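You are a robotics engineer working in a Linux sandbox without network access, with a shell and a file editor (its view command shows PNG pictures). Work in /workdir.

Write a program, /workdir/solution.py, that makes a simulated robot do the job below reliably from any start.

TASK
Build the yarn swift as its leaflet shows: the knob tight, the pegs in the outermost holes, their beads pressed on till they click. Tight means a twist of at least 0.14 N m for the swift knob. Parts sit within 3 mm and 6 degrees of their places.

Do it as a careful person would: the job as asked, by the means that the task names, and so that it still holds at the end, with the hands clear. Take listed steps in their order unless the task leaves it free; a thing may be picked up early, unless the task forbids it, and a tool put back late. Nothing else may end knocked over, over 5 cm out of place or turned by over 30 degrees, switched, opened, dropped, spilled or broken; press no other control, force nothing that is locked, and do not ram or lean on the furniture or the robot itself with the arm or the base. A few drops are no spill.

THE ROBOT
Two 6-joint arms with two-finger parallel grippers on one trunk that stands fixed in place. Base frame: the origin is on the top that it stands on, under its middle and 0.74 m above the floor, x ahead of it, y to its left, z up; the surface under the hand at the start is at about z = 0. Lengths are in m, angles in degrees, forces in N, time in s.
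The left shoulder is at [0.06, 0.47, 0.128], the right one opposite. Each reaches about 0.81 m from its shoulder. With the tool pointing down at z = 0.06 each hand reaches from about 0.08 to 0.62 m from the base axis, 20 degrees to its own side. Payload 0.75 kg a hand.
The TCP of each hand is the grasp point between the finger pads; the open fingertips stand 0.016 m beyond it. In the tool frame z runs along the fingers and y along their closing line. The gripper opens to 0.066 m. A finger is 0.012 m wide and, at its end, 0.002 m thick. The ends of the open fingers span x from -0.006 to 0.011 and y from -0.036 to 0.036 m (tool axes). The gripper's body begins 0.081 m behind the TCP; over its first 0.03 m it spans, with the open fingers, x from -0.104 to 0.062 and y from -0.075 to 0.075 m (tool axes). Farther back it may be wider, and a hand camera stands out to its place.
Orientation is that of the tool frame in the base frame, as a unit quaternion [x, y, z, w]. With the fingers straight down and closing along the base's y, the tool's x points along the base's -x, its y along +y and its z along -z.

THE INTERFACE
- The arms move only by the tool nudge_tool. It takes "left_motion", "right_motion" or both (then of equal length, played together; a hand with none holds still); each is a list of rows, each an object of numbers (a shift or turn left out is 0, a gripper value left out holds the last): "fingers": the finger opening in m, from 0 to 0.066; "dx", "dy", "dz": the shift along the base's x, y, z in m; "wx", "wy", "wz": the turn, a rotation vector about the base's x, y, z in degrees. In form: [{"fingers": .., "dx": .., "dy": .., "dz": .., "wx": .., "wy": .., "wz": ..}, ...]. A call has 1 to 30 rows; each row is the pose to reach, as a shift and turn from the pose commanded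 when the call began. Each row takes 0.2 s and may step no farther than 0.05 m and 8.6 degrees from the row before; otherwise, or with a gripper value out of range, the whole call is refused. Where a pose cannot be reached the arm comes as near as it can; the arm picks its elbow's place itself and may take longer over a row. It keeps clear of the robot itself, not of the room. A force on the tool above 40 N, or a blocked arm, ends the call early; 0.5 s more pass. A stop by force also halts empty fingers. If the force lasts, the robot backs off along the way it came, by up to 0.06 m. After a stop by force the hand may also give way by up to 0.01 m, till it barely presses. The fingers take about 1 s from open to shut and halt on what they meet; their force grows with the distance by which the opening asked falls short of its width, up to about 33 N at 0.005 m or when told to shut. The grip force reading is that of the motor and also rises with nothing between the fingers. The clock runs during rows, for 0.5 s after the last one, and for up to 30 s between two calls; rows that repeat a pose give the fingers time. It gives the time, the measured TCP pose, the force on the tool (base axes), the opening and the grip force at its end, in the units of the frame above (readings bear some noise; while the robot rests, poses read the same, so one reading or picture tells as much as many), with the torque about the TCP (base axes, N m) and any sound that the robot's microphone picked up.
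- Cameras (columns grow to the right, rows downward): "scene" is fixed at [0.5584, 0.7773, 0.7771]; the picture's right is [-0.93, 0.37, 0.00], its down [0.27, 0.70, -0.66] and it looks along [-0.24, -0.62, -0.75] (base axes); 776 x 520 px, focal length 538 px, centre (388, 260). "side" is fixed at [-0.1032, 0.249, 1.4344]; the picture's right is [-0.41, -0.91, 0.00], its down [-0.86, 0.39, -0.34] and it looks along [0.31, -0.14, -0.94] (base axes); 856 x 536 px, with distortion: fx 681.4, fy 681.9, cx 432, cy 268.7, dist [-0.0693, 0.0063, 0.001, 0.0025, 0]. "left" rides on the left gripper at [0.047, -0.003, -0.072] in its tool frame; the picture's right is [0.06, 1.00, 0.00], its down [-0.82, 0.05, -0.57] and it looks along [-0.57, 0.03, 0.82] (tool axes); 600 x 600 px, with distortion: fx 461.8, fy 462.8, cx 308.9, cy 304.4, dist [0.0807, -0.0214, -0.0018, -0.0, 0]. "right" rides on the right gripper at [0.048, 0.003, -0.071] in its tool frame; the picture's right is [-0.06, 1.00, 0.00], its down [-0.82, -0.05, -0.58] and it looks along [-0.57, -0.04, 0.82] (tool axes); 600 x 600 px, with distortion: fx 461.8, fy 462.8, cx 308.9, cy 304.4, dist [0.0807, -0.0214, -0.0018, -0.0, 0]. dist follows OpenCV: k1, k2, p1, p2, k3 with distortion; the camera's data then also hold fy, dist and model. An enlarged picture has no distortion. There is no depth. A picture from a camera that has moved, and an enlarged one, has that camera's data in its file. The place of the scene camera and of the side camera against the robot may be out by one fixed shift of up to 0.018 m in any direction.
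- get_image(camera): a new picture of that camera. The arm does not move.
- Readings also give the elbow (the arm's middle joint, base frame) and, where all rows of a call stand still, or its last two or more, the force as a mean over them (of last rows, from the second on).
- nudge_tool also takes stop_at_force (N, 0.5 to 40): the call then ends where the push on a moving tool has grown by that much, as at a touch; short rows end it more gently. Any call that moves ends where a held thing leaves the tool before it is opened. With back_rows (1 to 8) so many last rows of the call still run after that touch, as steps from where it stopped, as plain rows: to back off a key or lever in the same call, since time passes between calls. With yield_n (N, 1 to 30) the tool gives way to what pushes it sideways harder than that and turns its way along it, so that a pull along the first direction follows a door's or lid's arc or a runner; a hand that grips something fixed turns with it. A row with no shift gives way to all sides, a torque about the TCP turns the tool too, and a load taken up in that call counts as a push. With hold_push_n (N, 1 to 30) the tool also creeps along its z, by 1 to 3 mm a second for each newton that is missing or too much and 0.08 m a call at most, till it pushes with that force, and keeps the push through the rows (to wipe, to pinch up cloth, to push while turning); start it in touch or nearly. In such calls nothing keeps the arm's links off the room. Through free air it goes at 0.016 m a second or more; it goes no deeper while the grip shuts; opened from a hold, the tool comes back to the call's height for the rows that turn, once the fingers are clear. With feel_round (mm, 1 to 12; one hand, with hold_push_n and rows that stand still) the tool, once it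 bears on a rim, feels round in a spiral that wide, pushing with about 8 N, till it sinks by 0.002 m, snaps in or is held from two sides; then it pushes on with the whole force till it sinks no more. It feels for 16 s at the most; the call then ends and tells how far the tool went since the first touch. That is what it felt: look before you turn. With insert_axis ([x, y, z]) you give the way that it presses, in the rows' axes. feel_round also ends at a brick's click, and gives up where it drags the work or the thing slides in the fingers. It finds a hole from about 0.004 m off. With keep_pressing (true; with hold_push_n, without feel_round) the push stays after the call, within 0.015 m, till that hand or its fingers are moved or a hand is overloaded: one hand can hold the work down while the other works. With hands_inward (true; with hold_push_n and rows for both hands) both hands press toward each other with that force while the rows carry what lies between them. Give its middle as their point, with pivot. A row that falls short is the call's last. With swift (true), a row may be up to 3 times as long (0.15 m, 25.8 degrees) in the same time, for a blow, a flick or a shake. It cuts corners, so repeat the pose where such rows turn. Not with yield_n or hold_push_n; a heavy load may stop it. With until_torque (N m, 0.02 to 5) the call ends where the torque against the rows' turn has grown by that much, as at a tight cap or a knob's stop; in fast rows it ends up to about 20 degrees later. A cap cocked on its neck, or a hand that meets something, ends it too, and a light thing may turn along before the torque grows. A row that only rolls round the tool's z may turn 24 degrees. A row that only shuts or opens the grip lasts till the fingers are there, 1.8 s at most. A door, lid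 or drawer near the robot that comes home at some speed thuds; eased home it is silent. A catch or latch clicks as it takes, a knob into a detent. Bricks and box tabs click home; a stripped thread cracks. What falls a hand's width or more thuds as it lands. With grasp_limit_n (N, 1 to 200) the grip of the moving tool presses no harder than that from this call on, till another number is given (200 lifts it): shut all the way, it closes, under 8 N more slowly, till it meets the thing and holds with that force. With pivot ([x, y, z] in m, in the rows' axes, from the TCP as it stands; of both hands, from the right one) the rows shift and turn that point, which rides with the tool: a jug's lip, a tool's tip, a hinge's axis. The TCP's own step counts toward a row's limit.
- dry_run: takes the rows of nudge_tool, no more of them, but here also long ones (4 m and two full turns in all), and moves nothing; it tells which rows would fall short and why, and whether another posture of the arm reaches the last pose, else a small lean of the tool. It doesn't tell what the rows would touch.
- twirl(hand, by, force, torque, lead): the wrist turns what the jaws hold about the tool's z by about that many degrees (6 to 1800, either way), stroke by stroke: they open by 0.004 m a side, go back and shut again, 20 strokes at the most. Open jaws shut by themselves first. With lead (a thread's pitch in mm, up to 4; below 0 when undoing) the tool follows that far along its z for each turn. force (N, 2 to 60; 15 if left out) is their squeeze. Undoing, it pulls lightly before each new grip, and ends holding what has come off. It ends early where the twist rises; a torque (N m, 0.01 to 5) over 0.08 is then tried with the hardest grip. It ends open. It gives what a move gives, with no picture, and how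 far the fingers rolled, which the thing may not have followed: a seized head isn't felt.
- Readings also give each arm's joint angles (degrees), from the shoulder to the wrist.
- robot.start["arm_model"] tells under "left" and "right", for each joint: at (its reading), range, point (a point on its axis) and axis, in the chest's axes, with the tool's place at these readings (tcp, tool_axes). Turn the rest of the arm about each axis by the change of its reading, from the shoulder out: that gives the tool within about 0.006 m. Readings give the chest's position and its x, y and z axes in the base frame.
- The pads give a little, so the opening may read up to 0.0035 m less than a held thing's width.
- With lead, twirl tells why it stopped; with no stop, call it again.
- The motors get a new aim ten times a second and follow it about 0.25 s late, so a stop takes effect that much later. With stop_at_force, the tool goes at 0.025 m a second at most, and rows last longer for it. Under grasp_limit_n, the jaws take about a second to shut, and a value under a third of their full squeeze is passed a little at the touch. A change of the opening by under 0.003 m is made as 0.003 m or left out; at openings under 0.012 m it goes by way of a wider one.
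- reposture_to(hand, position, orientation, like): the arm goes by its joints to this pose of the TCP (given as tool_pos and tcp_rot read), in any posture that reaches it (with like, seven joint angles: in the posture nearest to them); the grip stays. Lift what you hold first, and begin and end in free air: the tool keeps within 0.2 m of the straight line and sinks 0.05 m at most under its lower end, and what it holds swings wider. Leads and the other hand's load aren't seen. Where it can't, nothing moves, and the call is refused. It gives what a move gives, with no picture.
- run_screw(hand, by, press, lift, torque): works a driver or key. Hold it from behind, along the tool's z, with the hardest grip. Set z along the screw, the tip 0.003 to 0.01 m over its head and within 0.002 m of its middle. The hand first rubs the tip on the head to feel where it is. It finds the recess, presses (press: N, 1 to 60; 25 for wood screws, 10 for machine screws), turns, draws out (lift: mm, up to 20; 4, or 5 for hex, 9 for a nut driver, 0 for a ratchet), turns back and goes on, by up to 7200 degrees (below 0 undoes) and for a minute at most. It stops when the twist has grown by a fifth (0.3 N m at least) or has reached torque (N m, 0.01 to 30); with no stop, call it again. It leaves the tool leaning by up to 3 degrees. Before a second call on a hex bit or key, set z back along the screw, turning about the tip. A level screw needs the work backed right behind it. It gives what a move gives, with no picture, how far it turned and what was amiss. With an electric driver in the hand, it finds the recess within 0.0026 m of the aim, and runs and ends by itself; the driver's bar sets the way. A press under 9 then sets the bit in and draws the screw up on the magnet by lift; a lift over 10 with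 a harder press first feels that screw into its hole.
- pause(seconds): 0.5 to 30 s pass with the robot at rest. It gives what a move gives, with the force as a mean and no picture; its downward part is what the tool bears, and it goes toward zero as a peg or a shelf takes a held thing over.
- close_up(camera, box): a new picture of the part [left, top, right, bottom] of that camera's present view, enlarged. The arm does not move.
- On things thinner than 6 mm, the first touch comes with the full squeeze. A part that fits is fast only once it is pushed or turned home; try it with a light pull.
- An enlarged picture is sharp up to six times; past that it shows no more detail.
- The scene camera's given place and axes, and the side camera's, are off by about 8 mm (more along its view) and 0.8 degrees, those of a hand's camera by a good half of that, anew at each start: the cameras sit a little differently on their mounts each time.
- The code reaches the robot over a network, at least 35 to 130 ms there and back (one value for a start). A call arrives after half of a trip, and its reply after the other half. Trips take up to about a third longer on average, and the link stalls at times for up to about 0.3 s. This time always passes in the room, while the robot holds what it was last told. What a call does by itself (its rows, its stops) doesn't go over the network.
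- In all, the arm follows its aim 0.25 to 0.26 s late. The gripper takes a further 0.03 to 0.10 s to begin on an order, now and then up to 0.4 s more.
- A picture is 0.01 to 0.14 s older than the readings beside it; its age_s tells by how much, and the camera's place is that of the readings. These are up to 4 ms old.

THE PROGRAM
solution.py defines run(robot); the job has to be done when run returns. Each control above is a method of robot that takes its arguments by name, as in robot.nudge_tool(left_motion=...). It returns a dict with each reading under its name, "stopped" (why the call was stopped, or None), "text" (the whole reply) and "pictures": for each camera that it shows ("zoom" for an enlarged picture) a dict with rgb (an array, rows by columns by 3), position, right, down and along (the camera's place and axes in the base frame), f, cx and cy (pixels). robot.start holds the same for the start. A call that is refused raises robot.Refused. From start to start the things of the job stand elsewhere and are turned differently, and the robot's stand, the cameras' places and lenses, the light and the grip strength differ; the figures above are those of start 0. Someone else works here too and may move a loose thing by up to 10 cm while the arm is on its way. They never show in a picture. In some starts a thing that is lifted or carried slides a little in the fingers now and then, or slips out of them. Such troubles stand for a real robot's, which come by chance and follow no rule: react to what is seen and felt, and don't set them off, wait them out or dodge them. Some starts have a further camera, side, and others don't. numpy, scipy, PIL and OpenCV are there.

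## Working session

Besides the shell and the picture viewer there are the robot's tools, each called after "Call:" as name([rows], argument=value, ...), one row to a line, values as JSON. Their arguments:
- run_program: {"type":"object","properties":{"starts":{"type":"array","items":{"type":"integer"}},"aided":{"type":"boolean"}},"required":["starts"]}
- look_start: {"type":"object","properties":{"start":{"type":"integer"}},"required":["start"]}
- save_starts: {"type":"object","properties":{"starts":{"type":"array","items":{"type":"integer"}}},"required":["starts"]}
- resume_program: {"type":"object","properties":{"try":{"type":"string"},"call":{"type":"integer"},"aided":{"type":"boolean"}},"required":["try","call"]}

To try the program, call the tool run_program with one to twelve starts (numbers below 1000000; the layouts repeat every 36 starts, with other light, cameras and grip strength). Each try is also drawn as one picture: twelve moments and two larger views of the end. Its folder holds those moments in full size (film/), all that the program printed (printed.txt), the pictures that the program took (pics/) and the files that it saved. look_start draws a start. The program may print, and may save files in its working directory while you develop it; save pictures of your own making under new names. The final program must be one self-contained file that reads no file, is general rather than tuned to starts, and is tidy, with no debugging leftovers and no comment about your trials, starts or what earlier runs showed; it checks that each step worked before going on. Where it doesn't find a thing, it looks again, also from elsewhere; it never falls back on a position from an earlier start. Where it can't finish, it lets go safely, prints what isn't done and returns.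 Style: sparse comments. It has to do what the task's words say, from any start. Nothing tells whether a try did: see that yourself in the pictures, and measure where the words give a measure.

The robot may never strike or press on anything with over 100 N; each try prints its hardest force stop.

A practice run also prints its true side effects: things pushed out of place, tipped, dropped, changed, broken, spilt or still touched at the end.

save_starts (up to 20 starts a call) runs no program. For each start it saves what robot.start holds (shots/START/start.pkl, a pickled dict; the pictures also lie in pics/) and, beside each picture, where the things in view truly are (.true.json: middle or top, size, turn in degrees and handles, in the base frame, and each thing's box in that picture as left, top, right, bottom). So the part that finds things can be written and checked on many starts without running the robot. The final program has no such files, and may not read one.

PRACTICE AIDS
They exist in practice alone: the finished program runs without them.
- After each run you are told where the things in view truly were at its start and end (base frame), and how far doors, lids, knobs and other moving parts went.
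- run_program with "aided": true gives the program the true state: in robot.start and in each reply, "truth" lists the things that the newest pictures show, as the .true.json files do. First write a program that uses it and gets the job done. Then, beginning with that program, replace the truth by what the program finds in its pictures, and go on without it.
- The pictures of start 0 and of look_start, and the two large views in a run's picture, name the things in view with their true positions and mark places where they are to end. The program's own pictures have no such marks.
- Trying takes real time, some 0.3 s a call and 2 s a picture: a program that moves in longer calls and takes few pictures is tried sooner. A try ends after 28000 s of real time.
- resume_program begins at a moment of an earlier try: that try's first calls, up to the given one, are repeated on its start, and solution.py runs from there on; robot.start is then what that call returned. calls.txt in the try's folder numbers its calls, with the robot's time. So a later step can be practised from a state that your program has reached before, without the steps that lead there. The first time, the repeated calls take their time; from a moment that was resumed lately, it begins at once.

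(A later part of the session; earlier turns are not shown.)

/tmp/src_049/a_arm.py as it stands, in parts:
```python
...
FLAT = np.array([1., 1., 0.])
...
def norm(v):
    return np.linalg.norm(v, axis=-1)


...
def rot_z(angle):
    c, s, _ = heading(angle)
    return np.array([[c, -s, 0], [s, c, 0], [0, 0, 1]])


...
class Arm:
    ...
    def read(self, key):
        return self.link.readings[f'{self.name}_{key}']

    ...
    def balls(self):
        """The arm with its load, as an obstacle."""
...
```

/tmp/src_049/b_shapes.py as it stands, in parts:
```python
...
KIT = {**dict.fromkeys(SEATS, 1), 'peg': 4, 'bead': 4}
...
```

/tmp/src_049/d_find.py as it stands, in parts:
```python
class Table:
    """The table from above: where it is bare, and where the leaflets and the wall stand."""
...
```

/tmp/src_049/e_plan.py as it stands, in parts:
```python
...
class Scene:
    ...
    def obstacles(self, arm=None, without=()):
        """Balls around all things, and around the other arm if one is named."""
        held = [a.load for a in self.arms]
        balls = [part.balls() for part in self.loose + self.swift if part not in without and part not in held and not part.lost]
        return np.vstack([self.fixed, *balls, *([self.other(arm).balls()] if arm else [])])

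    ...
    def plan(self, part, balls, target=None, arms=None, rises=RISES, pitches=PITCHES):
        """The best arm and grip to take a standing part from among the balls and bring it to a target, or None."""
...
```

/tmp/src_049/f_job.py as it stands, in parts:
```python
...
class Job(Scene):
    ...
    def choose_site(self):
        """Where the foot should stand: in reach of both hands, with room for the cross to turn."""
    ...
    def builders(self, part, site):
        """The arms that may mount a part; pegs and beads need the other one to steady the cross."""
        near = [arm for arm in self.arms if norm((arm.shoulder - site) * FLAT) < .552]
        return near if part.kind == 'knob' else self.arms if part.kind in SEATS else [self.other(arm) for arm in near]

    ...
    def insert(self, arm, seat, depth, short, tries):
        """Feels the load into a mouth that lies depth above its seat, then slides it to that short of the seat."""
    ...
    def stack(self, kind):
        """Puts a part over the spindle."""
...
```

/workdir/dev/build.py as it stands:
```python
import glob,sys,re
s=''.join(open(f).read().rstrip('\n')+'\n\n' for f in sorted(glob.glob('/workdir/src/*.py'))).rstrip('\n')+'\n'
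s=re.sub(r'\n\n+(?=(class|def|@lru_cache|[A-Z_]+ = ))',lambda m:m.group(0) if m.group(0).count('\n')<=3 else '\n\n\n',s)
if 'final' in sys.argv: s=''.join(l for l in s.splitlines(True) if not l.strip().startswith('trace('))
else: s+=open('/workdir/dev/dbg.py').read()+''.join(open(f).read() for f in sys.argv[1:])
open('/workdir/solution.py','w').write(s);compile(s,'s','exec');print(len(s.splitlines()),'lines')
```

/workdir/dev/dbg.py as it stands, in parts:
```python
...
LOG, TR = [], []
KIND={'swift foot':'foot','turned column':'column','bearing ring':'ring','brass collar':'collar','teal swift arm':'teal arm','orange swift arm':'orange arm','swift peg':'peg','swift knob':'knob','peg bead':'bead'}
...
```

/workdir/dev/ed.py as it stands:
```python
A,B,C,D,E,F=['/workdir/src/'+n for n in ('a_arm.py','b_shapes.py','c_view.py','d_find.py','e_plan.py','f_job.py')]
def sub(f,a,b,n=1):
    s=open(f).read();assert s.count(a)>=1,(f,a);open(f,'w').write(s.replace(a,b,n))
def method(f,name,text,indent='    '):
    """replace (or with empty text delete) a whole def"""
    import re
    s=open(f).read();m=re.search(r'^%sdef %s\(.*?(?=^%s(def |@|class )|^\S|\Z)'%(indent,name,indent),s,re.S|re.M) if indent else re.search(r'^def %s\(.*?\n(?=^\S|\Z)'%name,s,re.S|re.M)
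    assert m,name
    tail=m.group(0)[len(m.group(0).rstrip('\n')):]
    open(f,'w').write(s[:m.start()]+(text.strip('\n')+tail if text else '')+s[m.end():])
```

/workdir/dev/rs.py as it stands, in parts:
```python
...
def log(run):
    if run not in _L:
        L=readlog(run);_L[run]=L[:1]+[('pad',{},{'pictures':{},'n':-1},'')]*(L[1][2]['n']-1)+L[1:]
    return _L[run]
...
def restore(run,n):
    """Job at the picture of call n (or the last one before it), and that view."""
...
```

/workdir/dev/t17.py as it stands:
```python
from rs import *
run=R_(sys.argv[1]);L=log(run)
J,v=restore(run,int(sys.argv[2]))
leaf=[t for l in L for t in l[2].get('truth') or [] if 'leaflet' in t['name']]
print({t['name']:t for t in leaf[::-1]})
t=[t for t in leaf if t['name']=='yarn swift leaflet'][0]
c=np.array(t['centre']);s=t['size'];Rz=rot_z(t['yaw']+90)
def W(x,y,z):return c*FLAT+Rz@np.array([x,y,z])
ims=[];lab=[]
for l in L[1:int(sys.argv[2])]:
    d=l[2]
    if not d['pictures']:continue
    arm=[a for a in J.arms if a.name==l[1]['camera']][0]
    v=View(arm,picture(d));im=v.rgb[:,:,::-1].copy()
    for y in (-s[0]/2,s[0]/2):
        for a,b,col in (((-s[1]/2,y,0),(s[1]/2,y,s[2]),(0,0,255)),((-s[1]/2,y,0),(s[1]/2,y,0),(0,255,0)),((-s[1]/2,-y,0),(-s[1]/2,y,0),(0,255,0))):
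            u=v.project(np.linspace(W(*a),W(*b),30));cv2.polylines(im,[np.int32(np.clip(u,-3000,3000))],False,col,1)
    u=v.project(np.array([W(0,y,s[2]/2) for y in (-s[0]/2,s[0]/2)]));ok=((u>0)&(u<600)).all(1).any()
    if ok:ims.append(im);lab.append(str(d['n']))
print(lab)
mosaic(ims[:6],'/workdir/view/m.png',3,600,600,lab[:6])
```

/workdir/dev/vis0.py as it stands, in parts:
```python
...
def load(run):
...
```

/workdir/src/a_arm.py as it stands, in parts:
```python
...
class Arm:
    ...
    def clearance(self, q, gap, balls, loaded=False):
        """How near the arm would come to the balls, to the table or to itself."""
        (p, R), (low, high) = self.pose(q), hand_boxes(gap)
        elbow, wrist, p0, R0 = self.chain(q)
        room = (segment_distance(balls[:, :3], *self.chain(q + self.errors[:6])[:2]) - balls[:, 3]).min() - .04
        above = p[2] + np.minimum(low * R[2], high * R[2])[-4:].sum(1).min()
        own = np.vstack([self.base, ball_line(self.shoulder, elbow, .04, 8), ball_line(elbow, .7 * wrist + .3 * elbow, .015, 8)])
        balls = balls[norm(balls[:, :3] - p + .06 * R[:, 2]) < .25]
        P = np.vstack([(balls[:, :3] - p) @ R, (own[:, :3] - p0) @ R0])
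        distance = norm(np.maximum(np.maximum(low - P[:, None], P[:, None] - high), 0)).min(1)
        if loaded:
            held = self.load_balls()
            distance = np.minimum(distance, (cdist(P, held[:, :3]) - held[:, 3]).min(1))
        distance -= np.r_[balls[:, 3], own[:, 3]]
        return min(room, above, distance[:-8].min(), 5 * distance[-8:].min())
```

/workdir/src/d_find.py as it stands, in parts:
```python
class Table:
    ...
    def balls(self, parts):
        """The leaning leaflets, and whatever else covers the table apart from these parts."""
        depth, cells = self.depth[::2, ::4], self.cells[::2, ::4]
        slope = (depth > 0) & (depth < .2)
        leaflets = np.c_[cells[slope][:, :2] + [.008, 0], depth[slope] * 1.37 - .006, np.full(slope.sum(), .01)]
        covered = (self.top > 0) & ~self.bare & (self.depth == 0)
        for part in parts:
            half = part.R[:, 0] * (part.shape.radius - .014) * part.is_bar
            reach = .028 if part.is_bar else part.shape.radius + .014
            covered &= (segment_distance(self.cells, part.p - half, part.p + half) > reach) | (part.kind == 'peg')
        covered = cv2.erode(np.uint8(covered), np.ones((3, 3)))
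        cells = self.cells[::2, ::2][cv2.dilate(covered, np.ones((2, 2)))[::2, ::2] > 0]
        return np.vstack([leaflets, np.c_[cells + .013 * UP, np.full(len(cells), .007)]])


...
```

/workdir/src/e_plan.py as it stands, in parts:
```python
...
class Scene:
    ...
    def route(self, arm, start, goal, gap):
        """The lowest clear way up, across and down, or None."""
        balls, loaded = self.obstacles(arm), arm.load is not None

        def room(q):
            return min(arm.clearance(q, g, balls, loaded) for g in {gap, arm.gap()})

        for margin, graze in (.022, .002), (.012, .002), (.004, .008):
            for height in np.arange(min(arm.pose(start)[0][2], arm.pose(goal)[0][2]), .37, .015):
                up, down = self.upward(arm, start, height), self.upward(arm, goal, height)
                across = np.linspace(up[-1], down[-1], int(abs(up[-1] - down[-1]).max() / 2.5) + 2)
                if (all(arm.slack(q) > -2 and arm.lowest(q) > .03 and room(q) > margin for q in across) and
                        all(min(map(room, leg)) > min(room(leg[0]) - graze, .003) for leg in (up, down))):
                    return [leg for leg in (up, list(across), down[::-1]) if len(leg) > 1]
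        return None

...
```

View /workdir/view/m.png

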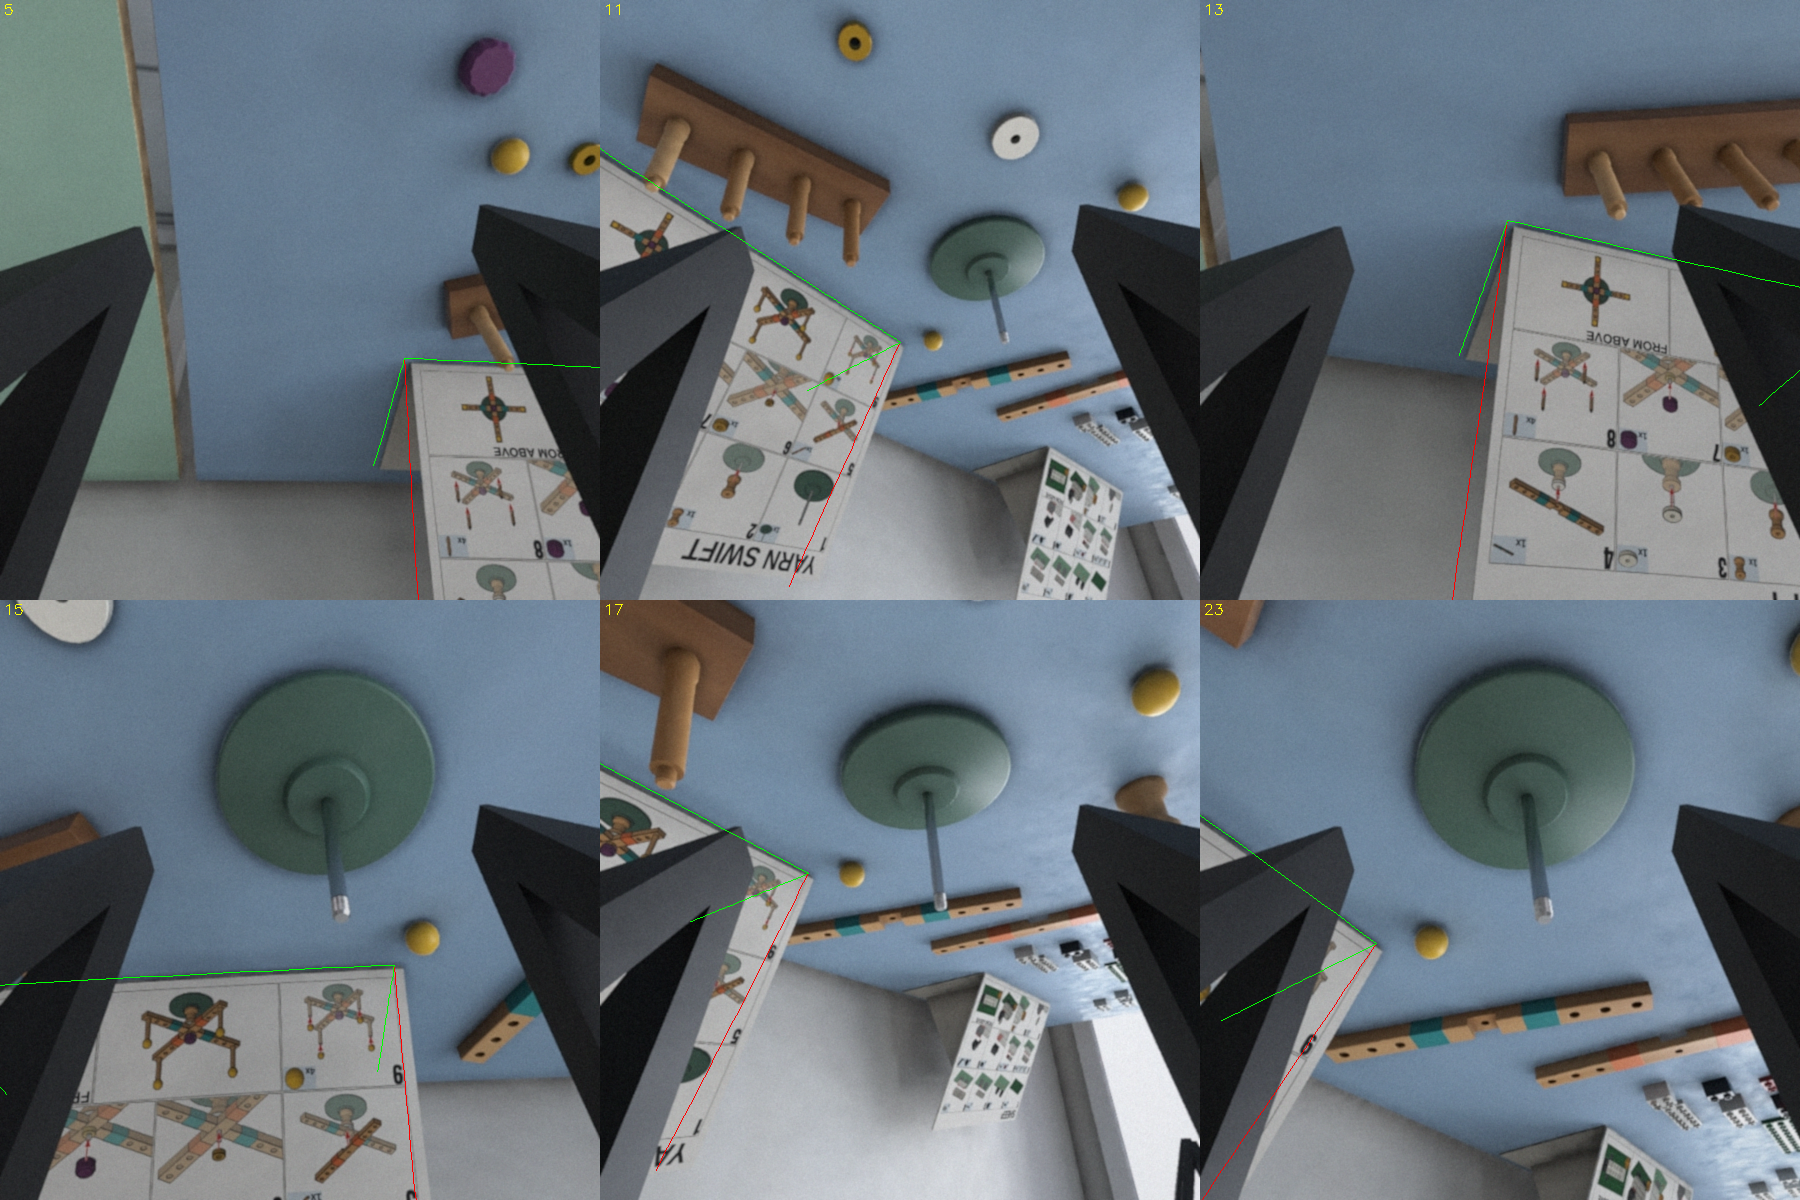

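```bash
cd /workdir/dev; sed -i 's|((-s\[1\]/2,y,0),(s\[1\]/2,y,s\[2\]),(0,0,255))|((-s[1]/2+.005,y,0.005),(-s[1]/2+.005+.15,y,s[2]),(0,0,255))|' t17.py; python3 t17.py 049:84 170; python3 - <<'E'
import cv2
im=cv2.imread('/workdir/view/m.png');cv2.imwrite('/workdir/view/m.png',cv2.resize(im[:600],None,fx=.8,fy=.8,interpolation=cv2.INTER_AREA))
E
```

```text
{'yarn swift leaflet': {'name': 'yarn swift leaflet', 'centre': [0.6, -0.078, 0.133], 'size': [0.42, 0.193, 0.265], 'yaw': -90.0, 'tilt': 0, 'foot_top_z': [0.0, 0.265]}}
['5', '11', '13', '15', '17', '23', '32', '34', '36', '38', '47', '49', '51', '53', '89']
```

View /workdir/view/m.png

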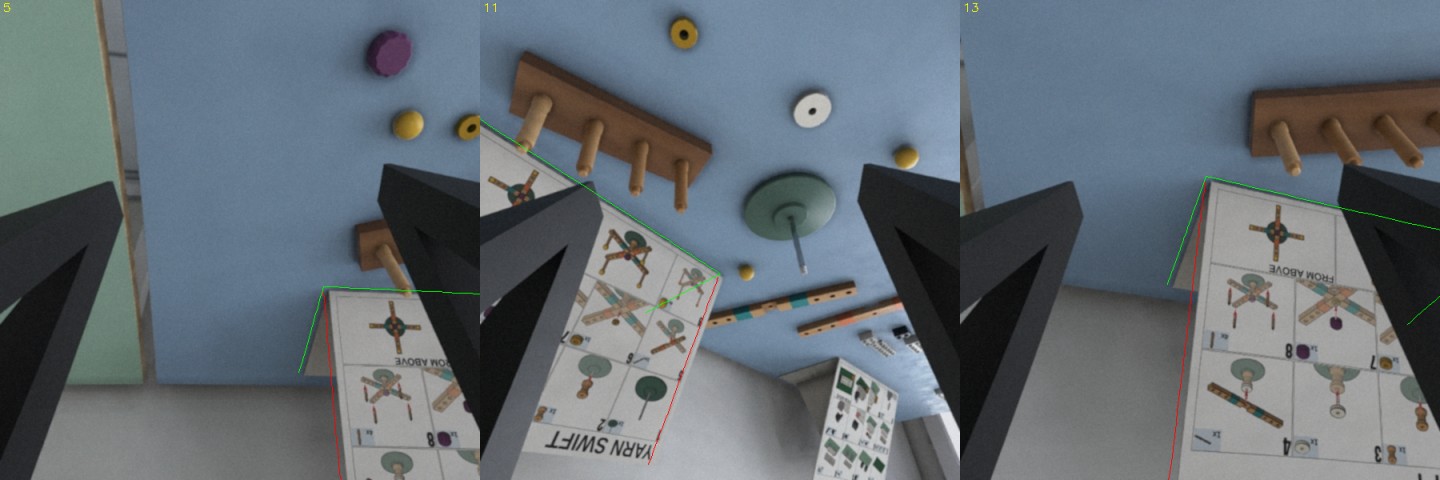

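```bash
cd /workdir/dev; cat > t18.py <<'E'
from rs import *
seen=set()
for run in sorted(glob.glob('/workdir/runs/04[1-69]_*'))[::-1]:
    s=int(run.split('start')[1])
    if s%36 in seen or not os.path.exists(run+'/end.pkl'):continue
    L=pickle.load(open(run+'/log.pkl','rb'))
    leaf={}
    for l in L[:170]:
        for t in l[2].get('truth') or []:
            if 'leaflet' in t['name']:leaf.setdefault(t['name'],t)
    if not leaf:continue
    seen.add(s%36)
    d,fixed,_=pickle.load(open(run+'/end.pkl','rb'));T=Table.__new__(Table);T.__dict__=d
    B=T.balls([]);B=B[B[:,3]>.008];out=[]
    for n,t in leaf.items():
        c=np.array(t['centre']);sz=t['size'];Rz=rot_z(t['yaw']+90)
        z,y=np.meshgrid(np.arange(.005,sz[2],.01),np.linspace(-sz[0]/2,sz[0]/2,43))
        P=c*FLAT+np.stack([-sz[1]/2+.003+z/1.73,y,z],-1)@Rz.T
        g=(cdist(P.reshape(-1,3),B[:,:3])-B[:,3]).min(1).reshape(z.shape)*1000
        Q=(B[:,:3]-c*FLAT)@Rz;m=(abs(Q[:,1])<sz[0]/2)&(Q[:,2]<.25)
        ahead=((-sz[1]/2+.003+Q[m,2]/1.73-Q[m,0])*.866+B[m,3])*1000
        out.append('%s c=%s yaw %d sz %s gap med %d sides %d %d max %d; proud %s'%(n[:5],c[:2],t['yaw'],sz,np.median(g),np.median(g[0]),np.median(g[-1]),g.max(),np.percentile(ahead,[5,50,95]).round() if m.any() else None))
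    print(s,len(B),' | '.join(out))
E
python3 t18.py | cut -c1-260
```

```text
85 786 yarn  c=[0.581 0.015] yaw -87 sz [0.42, 0.193, 0.265] gap med 20 sides 25 23 max 39; proud [-36. -21.  -7.]
84 742 yarn  c=[ 0.6   -0.078] yaw -90 sz [0.42, 0.193, 0.265] gap med 15 sides 16 17 max 31; proud [-32. -16.   0.]
83 784 yarn  c=[0.605 0.048] yaw -88 sz [0.42, 0.193, 0.265] gap med 15 sides 13 22 max 36; proud [-31. -16.  -1.]
82 735 yarn  c=[0.619 0.01 ] yaw -90 sz [0.42, 0.193, 0.265] gap med 15 sides 19 22 max 35; proud [-31. -15.   1.]
81 776 yarn  c=[0.559 0.053] yaw -90 sz [0.42, 0.193, 0.265] gap med 16 sides 20 16 max 34; proud [-33. -17.  -0.]
80 804 yarn  c=[ 0.605 -0.069] yaw -90 sz [0.42, 0.193, 0.265] gap med 18 sides 24 15 max 38; proud [-33. -18.  -2.]
79 848 yarn  c=[ 0.592 -0.083] yaw -90 sz [0.42, 0.193, 0.265] gap med 13 sides 13 14 max 29; proud [-28. -14.   2.]
78 822 yarn  c=[ 0.619 -0.09 ] yaw -90 sz [0.42, 0.193, 0.265] gap med 13 sides 15 12 max 31; proud [-28. -13.   3.]
77 740 yarn  c=[ 0.573 -0.09 ] yaw -94 sz [0.42, 0.193, 0.265] gap med 17 sides 25 16 max 41; proud [-35. -18.  -3.]
76 785 yarn  c=[ 0.596 -0.032] yaw -94 sz [0.42, 0.193, 0.265] gap med 14 sides 24 14 max 40; proud [-32. -14.   1.]
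75 816 yarn  c=[ 0.619 -0.09 ] yaw -90 sz [0.42, 0.193, 0.265] gap med 16 sides 15 22 max 35; proud [-33. -17.  -0.]
71 792 yarn  c=[0.619 0.01 ] yaw -90 sz [0.42, 0.193, 0.265] gap med 16 sides 12 22 max 35; proud [-31. -15.  -0.]
74 957 yarn  c=[0.569 0.01 ] yaw -90 sz [0.42, 0.193, 0.265] gap med 13 sides 19 12 max 32; proud [-28. -13.   3.]
73 806 yarn  c=[ 0.599 -0.017] yaw -86 sz [0.42, 0.193, 0.265] gap med 16 sides 13 21 max 38; proud [-32. -17.  -1.]
72 692 yarn  c=[0.609 0.02 ] yaw -89 sz [0.42, 0.193, 0.265] gap med 18 sides 19 20 max 35; proud [-33. -18.  -3.]
70 730 yarn  c=[ 0.6   -0.028] yaw -87 sz [0.42, 0.193, 0.265] gap med 18 sides 18 26 max 41; proud [-36. -19.  -4.]
69 774 yarn  c=[ 0.619 -0.04 ] yaw -90 sz [0.42, 0.193, 0.265] gap med 11 sides 10 17 max 32; proud [-26. -11.   6.]
68 997 yarn  c=[ 0.546 -0.059] yaw -92 sz [0.42, 0.193, 0.265] gap med 11 sides 13 12 max 29; proud [-26. -11.   4.]
67 754 yarn  c=[0.619 0.01 ] yaw -90 sz [0.42, 0.193, 0.265] gap med 16 sides 22 15 max 35; proud [-33. -17.  -1.]
65 742 yarn  c=[ 0.582 -0.004] yaw -90 sz [0.42, 0.193, 0.265] gap med 16 sides 20 14 max 34; proud [-32. -16.  -0.]
64 731 yarn  c=[0.593 0.014] yaw -91 sz [0.42, 0.193, 0.265] gap med 17 sides 23 14 max 37; proud [-32. -17.  -3.]
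63 849 yarn  c=[ 0.613 -0.178] yaw -91 sz [0.42, 0.193, 0.265] gap med 14 sides 13 17 max 32; proud [-29. -14.   1.]
62 1201 yarn  c=[0.519 0.01 ] yaw -90 sz [0.42, 0.193, 0.265] gap med 18 sides 19 15 max 36; proud [-33. -18.  -2.]
60 763 yarn  c=[0.619 0.01 ] yaw -90 sz [0.42, 0.193, 0.265] gap med 17 sides 15 25 max 39; proud [-33. -17.  -2.]
59 770 yarn  c=[0.619 0.01 ] yaw -90 sz [0.42, 0.193, 0.265] gap med 13 sides 19 12 max 32; proud [-28. -13.   3.]
53 960 yarn  c=[0.545 0.062] yaw -93 sz [0.42, 0.193, 0.265] gap med 17 sides 20 21 max 36; proud [-33. -18.  -3.]
57 721 yarn  c=[0.619 0.01 ] yaw -90 sz [0.42, 0.193, 0.265] gap med 20 sides 25 19 max 39; proud [-36. -20.  -6.]
56 840 yarn  c=[ 0.608 -0.08 ] yaw -90 sz [0.42, 0.193, 0.265] gap med 14 sides 15 15 max 29; proud [-28. -13.   2.]
55 755 yarn  c=[0.605 0.034] yaw -93 sz [0.42, 0.193, 0.265] gap med 13 sides 20 10 max 35; proud [-29. -14.   2.]
54 773 yarn  c=[0.616 0.008] yaw -90 sz [0.42, 0.193, 0.265] gap med 15 sides 23 18 max 35; proud [-30. -16.   0.]
52 792 yarn  c=[ 0.615 -0.096] yaw -89 sz [0.42, 0.193, 0.265] gap med 15 sides 13 21 max 35; proud [-30. -16.  -1.]
51 1182 yarn  c=[0.519 0.01 ] yaw -90 sz [0.42, 0.193, 0.265] gap med 16 sides 15 22 max 35; proud [-31. -15.  -0.]
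50 729 yarn  c=[0.619 0.01 ] yaw -90 sz [0.42, 0.193, 0.265] gap med 16 sides 22 22 max 35; proud [-33. -17.  -1.]
25 783 yarn  c=[ 0.608 -0.101] yaw -91 sz [0.42, 0.193, 0.265] gap med 20 sides 21 23 max 38; proud [-36. -21.  -6.]
```

```bash
cd /workdir/dev; cat > t19.py <<'E'
from rs import *
seen=set()
for run in sorted(glob.glob('/workdir/runs/04[1-69]_*'))[::-1]:
    s=int(run.split('start')[1])
    if s%36 in seen or not os.path.exists(run+'/end.pkl'):continue
    L=pickle.load(open(run+'/log.pkl','rb'))
    leaf={};far=0;fb=0
    for l in L:
        for t in l[2].get('truth') or []:
            if 'leaflet' in t['name']:leaf.setdefault(t['name'],t)
            elif 'swift arm' in t['name']:fb=max(fb,t['centre'][0]+.165*abs(np.cos(np.radians(t['yaw']))))
            elif t['name'] in KIND:far=max(far,t['centre'][0])
    if not leaf:continue
    seen.add(s%36)
    d,fixed,_=pickle.load(open(run+'/end.pkl','rb'));T=Table.__new__(Table);T.__dict__=d
    X=T.cells[...,0];edge=np.where(T.top>0,X,0).max(0);front=np.where(T.depth>0,X,1).min(0)
    print(s,'back %.3f'%(leaf['yarn swift leaflet']['centre'][0]+.0965),'top %.3f'%edge.max(),'edge',edge[20::30].round(2),'front',front[20::30].round(2),'bar %.2f part %.2f'%(fb,far))
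E
python3 t19.py | cut -c1-260
```

```text
85 back 0.677 top 0.735 edge [0.74 0.74 0.74 0.51 0.5  0.5  0.74 0.74 0.55] front [0.74 0.74 0.74 0.5  0.5  0.49 0.74 0.74 0.54] bar 0.46 part 0.55
84 back 0.697 top 0.730 edge [0.   0.73 0.73 0.52 0.52 0.73 0.73 0.73 0.73] front [0.74 0.74 0.73 0.51 0.51 0.73 0.73 0.73 1.  ] bar 0.66 part 0.46
83 back 0.702 top 0.735 edge [0.   0.73 0.73 0.52 0.52 0.52 0.74 0.74 0.74] front [0.72 0.73 0.73 0.52 0.52 0.51 0.74 0.74 0.77] bar 0.71 part 0.44
82 back 0.716 top 0.730 edge [0.   0.73 0.73 0.53 0.53 0.54 0.73 0.73 0.73] front [0.73 0.73 0.73 0.52 0.52 0.53 0.74 0.74 0.76] bar 0.60 part 0.47
81 back 0.656 top 0.735 edge [0.   0.74 0.74 0.48 0.48 0.48 0.73 0.73 0.72] front [0.73 0.74 0.74 0.47 0.47 0.47 0.73 0.73 0.74] bar 0.51 part 0.49
80 back 0.702 top 0.740 edge [0.74 0.74 0.74 0.52 0.52 0.74 0.73 0.73 0.54] front [0.74 0.74 0.74 0.52 0.52 0.74 0.74 0.74 0.53] bar 0.44 part 0.45
79 back 0.689 top 0.725 edge [0.73 0.73 0.73 0.5  0.5  0.73 0.73 0.73 0.4 ] front [0.73 0.73 0.73 0.5  0.5  0.73 0.73 0.74 0.4 ] bar 0.57 part 0.44
78 back 0.716 top 0.725 edge [0.73 0.73 0.54 0.53 0.53 0.73 0.73 0.73 0.4 ] front [0.73 0.73 0.53 0.52 0.52 0.73 0.74 0.75 0.4 ] bar 0.59 part 0.48
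77 back 0.669 top 0.740 edge [0.   0.74 0.63 0.48 0.5  0.74 0.73 0.73 0.66] front [0.74 0.74 0.62 0.48 0.49 0.74 0.74 0.74 0.66] bar 0.52 part 0.41
76 back 0.693 top 0.735 edge [0.   0.74 0.74 0.5  0.51 0.52 0.73 0.73 0.73] front [0.73 0.74 0.74 0.5  0.5  0.52 0.73 0.73 0.74] bar 0.59 part 0.43
75 back 0.716 top 0.735 edge [0.73 0.73 0.54 0.54 0.54 0.74 0.74 0.74 0.54] front [0.73 0.73 0.53 0.53 0.53 0.74 0.74 0.75 0.53] bar 0.53 part 0.48
71 back 0.716 top 0.735 edge [0.   0.73 0.73 0.53 0.54 0.54 0.74 0.74 0.74] front [0.72 0.73 0.73 0.52 0.53 0.53 0.74 0.74 0.74] bar 0.60 part 0.48
74 back 0.665 top 0.680 edge [0.   0.68 0.68 0.48 0.48 0.48 0.68 0.68 0.68] front [0.68 0.68 0.68 0.48 0.48 0.48 0.68 0.68 0.7 ] bar 0.62 part 0.48
73 back 0.696 top 0.735 edge [0.73 0.73 0.73 0.52 0.52 0.5  0.74 0.74 0.54] front [0.73 0.74 0.73 0.52 0.51 0.5  0.74 0.75 0.54] bar 0.46 part 0.58
72 back 0.706 top 0.735 edge [0.   0.73 0.73 0.53 0.52 0.52 0.74 0.74 0.73] front [0.73 0.74 0.73 0.52 0.52 0.52 0.74 0.74 0.78] bar 0.57 part 0.50
70 back 0.697 top 0.735 edge [0.   0.73 0.73 0.52 0.52 0.51 0.74 0.74 0.74] front [0.73 0.74 0.74 0.52 0.51 0.5  0.74 0.74 0.76] bar 0.56 part 0.43
69 back 0.716 top 0.725 edge [0.   0.72 0.72 0.52 0.53 0.54 0.73 0.73 0.53] front [0.72 0.72 0.72 0.52 0.52 0.53 0.73 0.73 0.52] bar 0.49 part 0.47
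68 back 0.643 top 0.675 edge [0.   0.68 0.68 0.45 0.46 0.47 0.68 0.68 0.67] front [0.68 0.68 0.68 0.45 0.45 0.46 0.68 0.68 0.68] bar 0.59 part 0.41
67 back 0.716 top 0.730 edge [0.   0.73 0.73 0.54 0.54 0.54 0.73 0.73 0.73] front [0.73 0.74 0.74 0.53 0.53 0.53 0.74 0.73 1.  ] bar 0.58 part 0.44
65 back 0.678 top 0.735 edge [0.   0.74 0.74 0.5  0.5  0.5  0.73 0.73 0.72] front [0.74 0.74 0.74 0.5  0.5  0.49 0.73 0.73 0.74] bar 0.65 part 0.51
64 back 0.690 top 0.735 edge [0.   0.74 0.74 0.51 0.51 0.51 0.73 0.73 0.73] front [0.73 0.74 0.74 0.5  0.5  0.5  0.73 0.73 0.76] bar 0.51 part 0.46
63 back 0.710 top 0.730 edge [0.72 0.73 0.52 0.52 0.53 0.73 0.73 0.54 0.54] front [0.73 0.73 0.52 0.52 0.52 0.74 0.75 0.53 0.53] bar 0.43 part 0.52
62 back 0.616 top 0.630 edge [0.   0.63 0.63 0.44 0.44 0.44 0.63 0.63 0.63] front [0.63 0.64 0.64 0.44 0.43 0.43 0.64 0.64 0.64] bar 0.52 part 0.44
60 back 0.716 top 0.735 edge [0.   0.73 0.73 0.54 0.54 0.54 0.74 0.74 0.73] front [0.73 0.74 0.73 0.53 0.53 0.53 0.74 0.74 0.76] bar 0.60 part 0.43
59 back 0.716 top 0.730 edge [0.   0.73 0.73 0.53 0.53 0.53 0.73 0.73 0.73] front [0.73 0.74 0.73 0.52 0.52 0.52 0.73 0.73 0.75] bar 0.61 part 0.54
58 back 0.683 top 0.725 edge [0.   0.73 0.73 0.5  0.5  0.73 0.73 0.73 0.73] front [0.72 0.73 0.73 0.49 0.5  0.73 0.73 0.73 0.74] bar 0.60 part 0.42
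53 back 0.642 top 0.685 edge [0.   0.68 0.68 0.57 0.46 0.47 0.68 0.68 0.68] front [0.67 0.68 0.68 0.56 0.46 0.46 0.68 0.69 0.71] bar 0.45 part 0.39
57 back 0.716 top 0.735 edge [0.   0.74 0.74 0.54 0.54 0.54 0.73 0.73 0.73] front [0.74 0.74 0.74 0.54 0.54 0.53 0.74 0.74 0.74] bar 0.44 part 0.48
56 back 0.705 top 0.725 edge [0.73 0.73 0.73 0.52 0.52 0.73 0.73 0.73 0.4 ] front [0.73 0.73 0.73 0.52 0.52 0.73 0.73 0.76 0.4 ] bar 0.42 part 0.44
55 back 0.702 top 0.730 edge [0.   0.73 0.73 0.51 0.52 0.52 0.73 0.73 0.73] front [0.73 0.74 0.73 0.5  0.51 0.52 0.73 0.73 0.76] bar 0.54 part 0.45
54 back 0.713 top 0.730 edge [0.   0.73 0.73 0.53 0.53 0.53 0.73 0.73 0.72] front [0.73 0.73 0.73 0.52 0.52 0.52 0.73 0.73 0.74] bar 0.57 part 0.44
52 back 0.712 top 0.730 edge [0.72 0.73 0.53 0.53 0.53 0.73 0.73 0.73 0.54] front [0.73 0.73 0.52 0.52 0.52 0.74 0.74 0.76 0.54] bar 0.46 part 0.48
51 back 0.616 top 0.630 edge [0.   0.62 0.62 0.43 0.44 0.44 0.63 0.63 0.62] front [0.62 0.63 0.63 0.43 0.43 0.43 0.64 0.64 0.64] bar 0.53 part 0.38
50 back 0.716 top 0.730 edge [0.   0.73 0.73 0.54 0.54 0.54 0.73 0.73 0.73] front [0.73 0.74 0.74 0.53 0.53 0.53 0.74 0.74 0.74] bar 0.67 part 0.47
30 back 0.716 top 0.740 edge [0.   0.73 0.74 0.54 0.54 0.54 0.74 0.74 0.74] front [0.73 0.74 0.74 0.54 0.54 0.54 0.74 0.74 1.  ] bar 0.59 part 0.45
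25 back 0.705 top 0.740 edge [0.73 0.73 0.52 0.53 0.53 0.74 0.74 0.74 0.42] front [0.74 0.74 0.52 0.52 0.52 0.74 0.74 0.76 0.42] bar 0.63 part 0.47
```

```bash
cd /workdir; python3 - <<'E'
import sys;sys.path.insert(0,'dev')
from ed import *
sub(D,'''        """The leaning leaflets, and whatever else covers the table apart from these parts."""
        depth, cells = self.depth[::2, ::4], self.cells[::2, ::4]
        slope = (depth > 0) & (depth < .2)
        leaflets = np.c_[cells[slope][:, :2] + [.008, 0], depth[slope] * 1.37 - .006, np.full(slope.sum(), .01)]
''','''        """The wall, the leaflets that lean back by 30 degrees, and whatever else covers the table apart from these parts."""
        far = self.cells[self.top > 0][:, 0].max()
        wall = [(far + .052, y, z, .06) for y in np.arange(-.7, .71, .05) for z in np.arange(.02, .45, .05)]
        depth, cells = ndimage.maximum_filter1d(self.depth, 3)[::2, ::4], self.cells[::2, ::4]
        slope = (depth > 0) & (depth < .165) & (cells[..., 0] < far - .02)
        leaflets = np.c_[cells[slope][:, :2], (depth[slope] + .002) * np.sqrt(3), np.full(slope.sum(), .01)]
''')
sub(D,"return np.vstack([leaflets, np.c_","return np.vstack([wall, leaflets, np.c_")
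sub(A,"balls = balls[norm(balls[:, :3] - p + .06 * R[:, 2]) < .25]","balls = balls[norm(balls[:, :3] - p + .06 * R[:, 2]) < .25 + balls[:, 3]]")
E
python3 dev/build.py; cd dev; sed -i 's/B=B\[B\[:,3\]>.008\]/B=B[abs(B[:,3]-.01)<1e-6]/' t18.py;  python3 t18.py | sed 's/sz \[0.42, 0.193, 0.265\]//' | cut -c1-200 | head -20; cat t10.py
```

```text
2483 lines
85 480 yarn  c=[0.581 0.015] yaw -87  gap med -1 sides -1 -1 max 13; proud [5. 7. 9.]
84 416 yarn  c=[ 0.6   -0.078] yaw -90  gap med -1 sides 0 0 max 3; proud [13. 13. 13.]
83 400 yarn  c=[0.605 0.048] yaw -88  gap med -1 sides -2 8 max 11; proud [11. 13. 15.]
82 384 yarn  c=[0.619 0.01 ] yaw -90  gap med 0 sides -4 -4 max 8; proud [12. 17. 17.]
81 400 yarn  c=[0.559 0.053] yaw -90  gap med -1 sides 7 -3 max 9; proud [12. 12. 12.]
80 480 yarn  c=[ 0.605 -0.069] yaw -90  gap med 0 sides -4 -3 max 9; proud [ 9. 13. 13.]
79 480 yarn  c=[ 0.592 -0.083] yaw -90  gap med 0 sides 6 0 max 10; proud [15. 15. 19.]
78 496 yarn  c=[ 0.619 -0.09 ] yaw -90  gap med 1 sides -1 -1 max 8; proud [17. 17. 17.]
77 438 yarn  c=[ 0.573 -0.09 ] yaw -94  gap med -1 sides 9 -4 max 15; proud [ 8. 11. 14.]
76 416 yarn  c=[ 0.596 -0.032] yaw -94  gap med 0 sides 0 -2 max 13; proud [11. 15. 18.]
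75 471 yarn  c=[ 0.619 -0.09 ] yaw -90  gap med 0 sides -4 -4 max 4; proud [12. 12. 12.]
71 400 yarn  c=[0.619 0.01 ] yaw -90  gap med 0 sides -1 10 max 12; proud [12. 12. 17.]
74 382 yarn  c=[0.569 0.01 ] yaw -90  gap med 1 sides -4 -1 max 8; proud [17. 17. 17.]
73 475 yarn  c=[ 0.599 -0.017] yaw -86  gap med -1 sides 1 2 max 8; proud [ 9. 13. 15.]
72 336 yarn  c=[0.609 0.02 ] yaw -89  gap med 0 sides 1 0 max 11; proud [ 9. 11. 13.]
70 416 yarn  c=[ 0.6   -0.028] yaw -87  gap med -1 sides -4 -3 max 10; proud [ 8. 10. 13.]
69 416 yarn  c=[ 0.619 -0.04 ] yaw -90  gap med 2 sides 5 1 max 8; proud [12. 17. 21.]
68 397 yarn  c=[ 0.546 -0.059] yaw -92  gap med 1 sides 2 1 max 7; proud [16. 18. 20.]
67 416 yarn  c=[0.619 0.01 ] yaw -90  gap med 0 sides -4 -4 max 4; proud [12. 12. 12.]
65 384 yarn  c=[ 0.582 -0.004] yaw -90  gap med -1 sides 4 0 max 12; proud [10. 11. 15.]
from rs import *
J,v=restore(R_('046:71'),81)
site=J.choose_site();print(site)
for p in J.loose:
    print(p.kind,p.p.round(3),J.handy(p,site) if not p.is_bar and p.kind!='peg' else '')
for p in J.find('bead'):
    if not J.handy(p,site):
        print('bead',p.p)
        for a in J.arms:
            print(a.name,norm((a.shoulder-p.p)*FLAT),a in J.builders(p,site))
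            for cr in range(4):
                p.cramped=cr
                pl=J.plan(p,J.obstacles(without=[p]),None,[a]);print(' cramped',cr,pl and (pl.cost,180-tilt_of(pl.R)))
            p.cramped=0
            gone=[o for o in J.loose if o.kind!='bead']
            pl=J.plan(p,J.obstacles(without=[p,*gone]),None,[a]);print(' later',pl and (pl.cost,180-tilt_of(pl.R)))
p=[p for p in J.find('bead') if p.p[0]>.47][0]
F=J.fixed;F=F[norm(F[:,:2]-p.p[:2])<.2]
im=np.full((800,800,3),255,np.uint8)
def px(X):return (int(400-(X[1]-p.p[1])*2000),int(400-(X[0]-p.p[0])*2000))
for b in F[np.argsort(F[:,2])]:
    c=cv2.applyColorMap(np.uint8([[min(255,(b[2]+b[3])*1000)]]),cv2.COLORMAP_JET)[0,0].tolist()
    cv2.circle(im,px(b),int(b[3]*2000),c,-1)
for q in J.loose+J.swift:
    for b in q.balls():cv2.circle(im,px(b),int(b[3]*2000),(0,0,0),1)
cv2.imwrite('/workdir/view/m.png',im)
print(len(J.fixed),np.unique((F[:,2]+F[:,3]).round(3)))
```

```bash
cd /workdir; python3 - <<'E'
import sys;sys.path.insert(0,'dev')
from ed import *
sub(D,"maximum_filter1d(self.depth, 3)","maximum_filter1d(self.depth, 5)")
sub(D,"np.c_[cells[slope][:, :2], (depth[slope] + .002) * np.sqrt(3), np.full(slope.sum(), .01)]","np.c_[cells[slope][:, :2] + [.006, 0], depth[slope] * np.sqrt(3), np.full(slope.sum(), .01)]")
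E
python3 dev/build.py; cd dev; python3 t18.py | sed 's/sz \[0.42, 0.193, 0.265\]//' | cut -c1-200 | head -8
cat > t20.py <<'E'
from rs import *
seen=set()
part=int(sys.argv[1])
for run in sorted(glob.glob('/workdir/runs/04[1-69]_*'))[::-1]:
    s=int(run.split('start')[1])
    if s%36 in seen or not os.path.exists(run+'/end.pkl'):continue
    try:L=log(run)
    except Exception as e:continue
    n=next((l[2]['n'] for l in L[1:] if l[2]['pictures'] and 'grab' in str(l[2].get('stack'))),None)
    if n is None or n>130:continue
    seen.add(s%36)
    if s%2!=part:continue
    J,v=restore(run,n);old=J.fixed;new=np.vstack([J.POLE,J.table.balls(J.swift+J.loose)]);res=[]
    for J.fixed in old,new:
        site=J.choose_site();row={}
        for k,p in enumerate(J.loose):
            if p.p[0]+.165*p.is_bar<.38:continue
            gone=[o for o in J.loose if list(KIT).index(o.kind)<list(KIT).index(p.kind)]
            pl=J.plan(p,J.obstacles(without=[p,*gone,*[o for o in J.loose if o.kind=='peg' and p.kind=='peg']]),None,J.builders(p,site))
            row[k]=round(float(pl.cost),1) if pl else 99
        res.append((site,row))
    (a,ra),(b,rb)=res
    print(s,(a*1000).round()[:2],((b-a)*1000).round()[:2],[(J.loose[k].kind,ra[k],rb[k]) for k in ra if abs(ra[k]-rb[k])>1],flush=True)
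    _L=sys.modules['rs']._L;_L.clear()
E
(python3 t20.py 0 > /tmp/a0.txt 2>&1 &  python3 t20.py 1 > /tmp/a1.txt 2>&1; wait); cat /tmp/a0.txt /tmp/a1.txt
```

```text
2483 lines
85 486 yarn  c=[0.581 0.015] yaw -87  gap med 2 sides 3 4 max 15; proud [-2.  0.  3.]
84 416 yarn  c=[ 0.6   -0.078] yaw -90  gap med 0 sides 0 0 max 3; proud [6. 6. 6.]
83 432 yarn  c=[0.605 0.048] yaw -88  gap med 0 sides -3 9 max 12; proud [4. 6. 8.]
82 384 yarn  c=[0.619 0.01 ] yaw -90  gap med 0 sides -4 -3 max 7; proud [ 5. 10. 10.]
81 416 yarn  c=[0.559 0.053] yaw -90  gap med -1 sides -2 -2 max 2; proud [5. 5. 5.]
80 480 yarn  c=[ 0.605 -0.069] yaw -90  gap med 0 sides 0 -3 max 9; proud [2. 6. 6.]
79 512 yarn  c=[ 0.592 -0.083] yaw -90  gap med -2 sides -1 -1 max 4; proud [ 8.  8. 12.]
78 496 yarn  c=[ 0.619 -0.09 ] yaw -90  gap med 0 sides -4 -4 max 7; proud [10. 10. 10.]
84 [243.   9.] [0. 0.] []
82 [242.  15.] [0. 0.] []
80 [281.  -1.] [0. 0.] []
78 [284.  -0.] [0. 0.] []
76 [267.  15.] [0. 0.] []
74 [214.  44.] [0. 0.] []
72 [242.  29.] [0. 0.] []
70 [213.  41.] [0. 0.] []
68 [237.  37.] [0. 0.] []
66 [244.  14.] [0. 0.] []
64 [224.  43.] [0. 0.] []
62 [228.  32.] [0. 0.] []
60 [228.  43.] [0. 0.] []
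58 [210.  79.] [0. 0.] []
56 [247. -17.] [0. 0.] []
54 [237.   6.] [0. 0.] []
52 [243.  10.] [0. 0.] []
50 [220.  44.] [0. 0.] []
85 [280.  -0.] [0. 0.] []
83 [284.  14.] [0. 0.] [('orange arm', 1.5, 2.8)]
81 [221.  34.] [0. 0.] []
79 [283.   0.] [0. 0.] []
77 [268.   3.] [0. 0.] []
75 [263.   1.] [0. 0.] []
71 [242.  16.] [0. 0.] []
73 [252.   8.] [0. 0.] [('bead', 3.2, 5.1)]
69 [269.  11.] [0. 0.] []
67 [255.  11.] [0. 0.] []
65 [241.  10.] [0. 0.] []
63 [204. -49.] [0. 0.] []
61 [224.  24.] [0. 0.] []
59 [246.  32.] [0. 0.] []
53 [233.  92.] [0. 0.] []
57 [177. 123.] [0. 0.] []
55 [290.  36.] [0. 0.] []
51 [217.  37.] [0. 0.] []
```

```bash
cd /workdir; python3 - <<'E'
import sys;sys.path.insert(0,'dev')
from ed import *
sub(E,"for margin, graze in (.022, .002), (.012, .002), (.004, .008):","for margin, graze in [(.04, .002)] * (loaded and arm.load.is_bar) + [(.022, .002), (.012, .002), (.004, .008)]:")
E
cat dev/dbg.py; cat dev/drop.py
```

```text
# ---------------- debug tail ----------------
import pickle, time, traceback, sys
np.set_printoptions(precision=4, suppress=True, linewidth=200)
LOG, TR = [], []
KIND={'swift foot':'foot','turned column':'column','bearing ring':'ring','brass collar':'collar','teal swift arm':'teal arm','orange swift arm':'orange arm','swift peg':'peg','swift knob':'knob','peg bead':'bead'}
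def _strip(r):
    d = {k: v for k, v in r.items() if k not in ('pictures', 'text')}
    d['pictures'] = {c: {k: v for k, v in p.items() if k != 'rgb'} for c, p in r.get('pictures', {}).items()}
    return d
JOB = [None]
_init = Job.__init__
def _i(s, r):
    _init(s, r); JOB[0] = s
Job.__init__ = _i
def _state(j):
    a = lambda x: None if x is None else np.array(x)
    P = j.swift + j.loose; ix = lambda p: P.index(p) if p in P else None
    return dict(parts=[(p.kind, a(p.p), a(p.R)) for p in P], nswift=len(j.swift), pegs={k: ix(v) for k, v in j.pegs.items()}, beads={k: ix(v) for k, v in j.beads.items()},
                helper=j.helper and j.helper.name, arms={m.name: (a(m.errors), a(m.command), ix(m.load), a(m.offset), a(m.load_axes), a(m.table_colour), m.mount) for m in j.arms})
class Spy:
    def __init__(s, robot):
        s.r = robot; s.start = robot.start; s.Refused = robot.Refused; s.truth = robot.start.get('truth'); s.n = 0; s.clock = 0
        LOG.append(('start', {}, _strip(robot.start), ''))
    def __getattr__(s, name):
        def f(**kw):
            fr = sys._getframe(1); st = []
            while fr and len(st) < 12:
                st.append(fr.f_code.co_name); fr = fr.f_back
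            r = getattr(s.r, name)(**kw); s.n += 1; s.clock = r.get('clock', s.clock)
            if 'truth' in r: s.truth = r['truth']
            d = _strip(r); d['n'] = s.n; d['stack'] = st
            if d['pictures'] and JOB[0]: d['state'] = _state(JOB[0])
            if r.get('stopped') or r.get('heard'): TR.append('%d %s %s %s' % (s.n, st[2:6], r.get('heard') or '', (r.get('stopped') or '')[:100]))
            LOG.append((name, kw, d, '')); return r
        return f
def _f(v):
    if isinstance(v, np.ndarray): return str((v * 1000).round(1).tolist()).replace(' ', '')
    if isinstance(v, float): return '%.2f' % v
    return str(v)[:60]
def trace(what, part=None, **k):
    o = ['%d %.0fs %s' % (SPY.n, SPY.clock, what)]
    if part is not None:
        o.append('%s %s' % (part.kind, _f(part.p)))
        T = [t for t in SPY.truth or [] if KIND.get(t['name']) == part.kind]
        if T and what in ('confirm', 'gripped', 'load', 'seated', 'found', 'knob', 'track', 'peg'):
            c = part.world(UP * (part.shape.height / 2)); t = min(T, key=lambda t: norm(t['centre'] - c))
            o.append('err%s tilt%d/%.1f' % (_f(c - t['centre']), t['tilt'], tilt_of(part.R)))
    a = k.pop('arm', None)
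    if a:
        o.append('%s g%.1f F%s' % (a.name[0], a.read('finger_gap') * 1000, str(a.read('wrist_force')).replace(' ', '')))
        if what in ('stroke', 'tight'): o.append('T%.2f q6 %.1f %s' % (a.read('wrist_torque')[2], a.joints()[5], _f(a.pose()[0])))
        if what in ('gripped', 'load'): o.append('off' + _f(a.offset))
    if 'plan' in k: p = k.pop('plan'); o.append('cost%.1f pitch%.0f' % (p.cost, 180 - tilt_of(p.R)))
    if 'cross' in k:
        c = k.pop('cross')
        if c:
            t = [t for t in SPY.truth or [] if KIND.get(t['name']) == 'teal arm']
            o.append('yaw%.1f tilt%.1f' % (bearing(c[0].R[:, 0]), tilt_of(c[0].R)) + (' (%d,%d)' % (t[0]['yaw'], t[0]['tilt']) if t else ''))
    if 'view' in k:
        v, j = k.pop('view'), k.pop('job'); c = copy(part); oth = [p for p in j.loose + j.swift if p is not part]
        m = fit([v], [c], [.0005, .0005, .002, 0, 0, 0], oth); o.append('met%.2f d%s match%.2f' % (m, _f(c.p - part.p), v.match(c, np.zeros((1, 3)), oth)[0]))
    TR.append(' '.join(o + ['%s=%s' % (n, _f(v)) for n, v in k.items()]))
_run = run
def run(robot):
    global SPY
    SPY = Spy(robot); t = time.process_time()
    try: _run(SPY)
    except Exception:
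        e = traceback.format_exc(); TR.append(e); print(' '.join(l.split()[-1] for l in e.split('\n') if ', line' in l), e.strip().split('\n')[-1][:200])
    finally:
        j = JOB[0]; pickle.dump(LOG, open('log.pkl', 'wb')); open('trace.txt', 'w').write('\n'.join(TR) + '\n')
        if j and j.table: pickle.dump((j.table.__dict__, j.fixed, _state(j)), open('end.pkl', 'wb'))
        print('cpu %.0f s, %d calls, %d mounted' % (time.process_time() - t, SPY.n, len(j.swift) if j else 0), [' '.join(l.split()[:1] + l.split()[3:])[:48] for l in TR if 'FAILED' in l][:8])

_follow = Arm.follow
DROPS = {}
def _dropping(arm, legs, speed=.035, fingers=None):
    caller = [sys._getframe(k).f_code.co_name for k in (1, 2, 3)]
    if not DROPS:
        DROPS['rng'] = rng = np.random.default_rng(int(abs(LOG[0][2]['left_tool_pos'][0]) * 1e4) + SEED)
        DROPS['kinds'] = list(rng.choice(KINDS, NDROP, replace=False))
        TR.append('drops ' + str(DROPS['kinds']))
    rng = DROPS['rng']
    if arm.load and arm.load.kind in DROPS['kinds'] and caller[0] == 'drive' and caller[2] in ('stack', 'bring_over', 'fetch'):
        if caller[2] != 'fetch' or rng.random() < .5:
            DROPS['kinds'].remove(arm.load.kind)
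            way = [q for leg in legs for q in leg]
            k = len(way) if rng.random() < .3 else int(rng.integers(3, len(way)))
            _follow(arm, [way[:k]], speed, fingers)
            arm.carry(); TR.append('%d DROP %s at %s' % (SPY.n, arm.load.kind, _f(arm.load.p)))
            arm.play([arm.command], arm.gap() + .008); arm.play([arm.command] * 3); arm.play([arm.command], 0)
            raise Failed('dropped ' + arm.load.kind)
    _follow(arm, legs, speed, fingers)
Arm.follow = _dropping
SEED, NDROP, KINDS = 1, 2, ['peg', 'bead']
```

```bash
cd /workdir; python3 - <<'E'
s=open('dev/dbg.py').read()
s=s.replace("""        print('cpu %.0f s""","""        first, mv = {}, {}
        for l in LOG:
            for t in l[2].get('truth') or []:
                n = t['name']
                if n in KIND or 'brick' in n and 'leaflet' not in n: continue
                c = np.array(t.get('centre', t.get('top'))); first.setdefault(n, c); d = norm(c - first[n])
                if d > .0025 and d > mv.get(n, (0, 0))[0] / 1000 + .002: mv[n] = (int(d * 1000), mv.get(n, (0, l[2].get('n')))[1])
        if mv: print('MOVED', mv)
        print('cpu %.0f s""")
open('dev/dbg.py','w').write(s)
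E
python3 dev/build.py; rm -rf /tmp/src_051; cp -r src /tmp/src_051
```

```text
2491 lines
```

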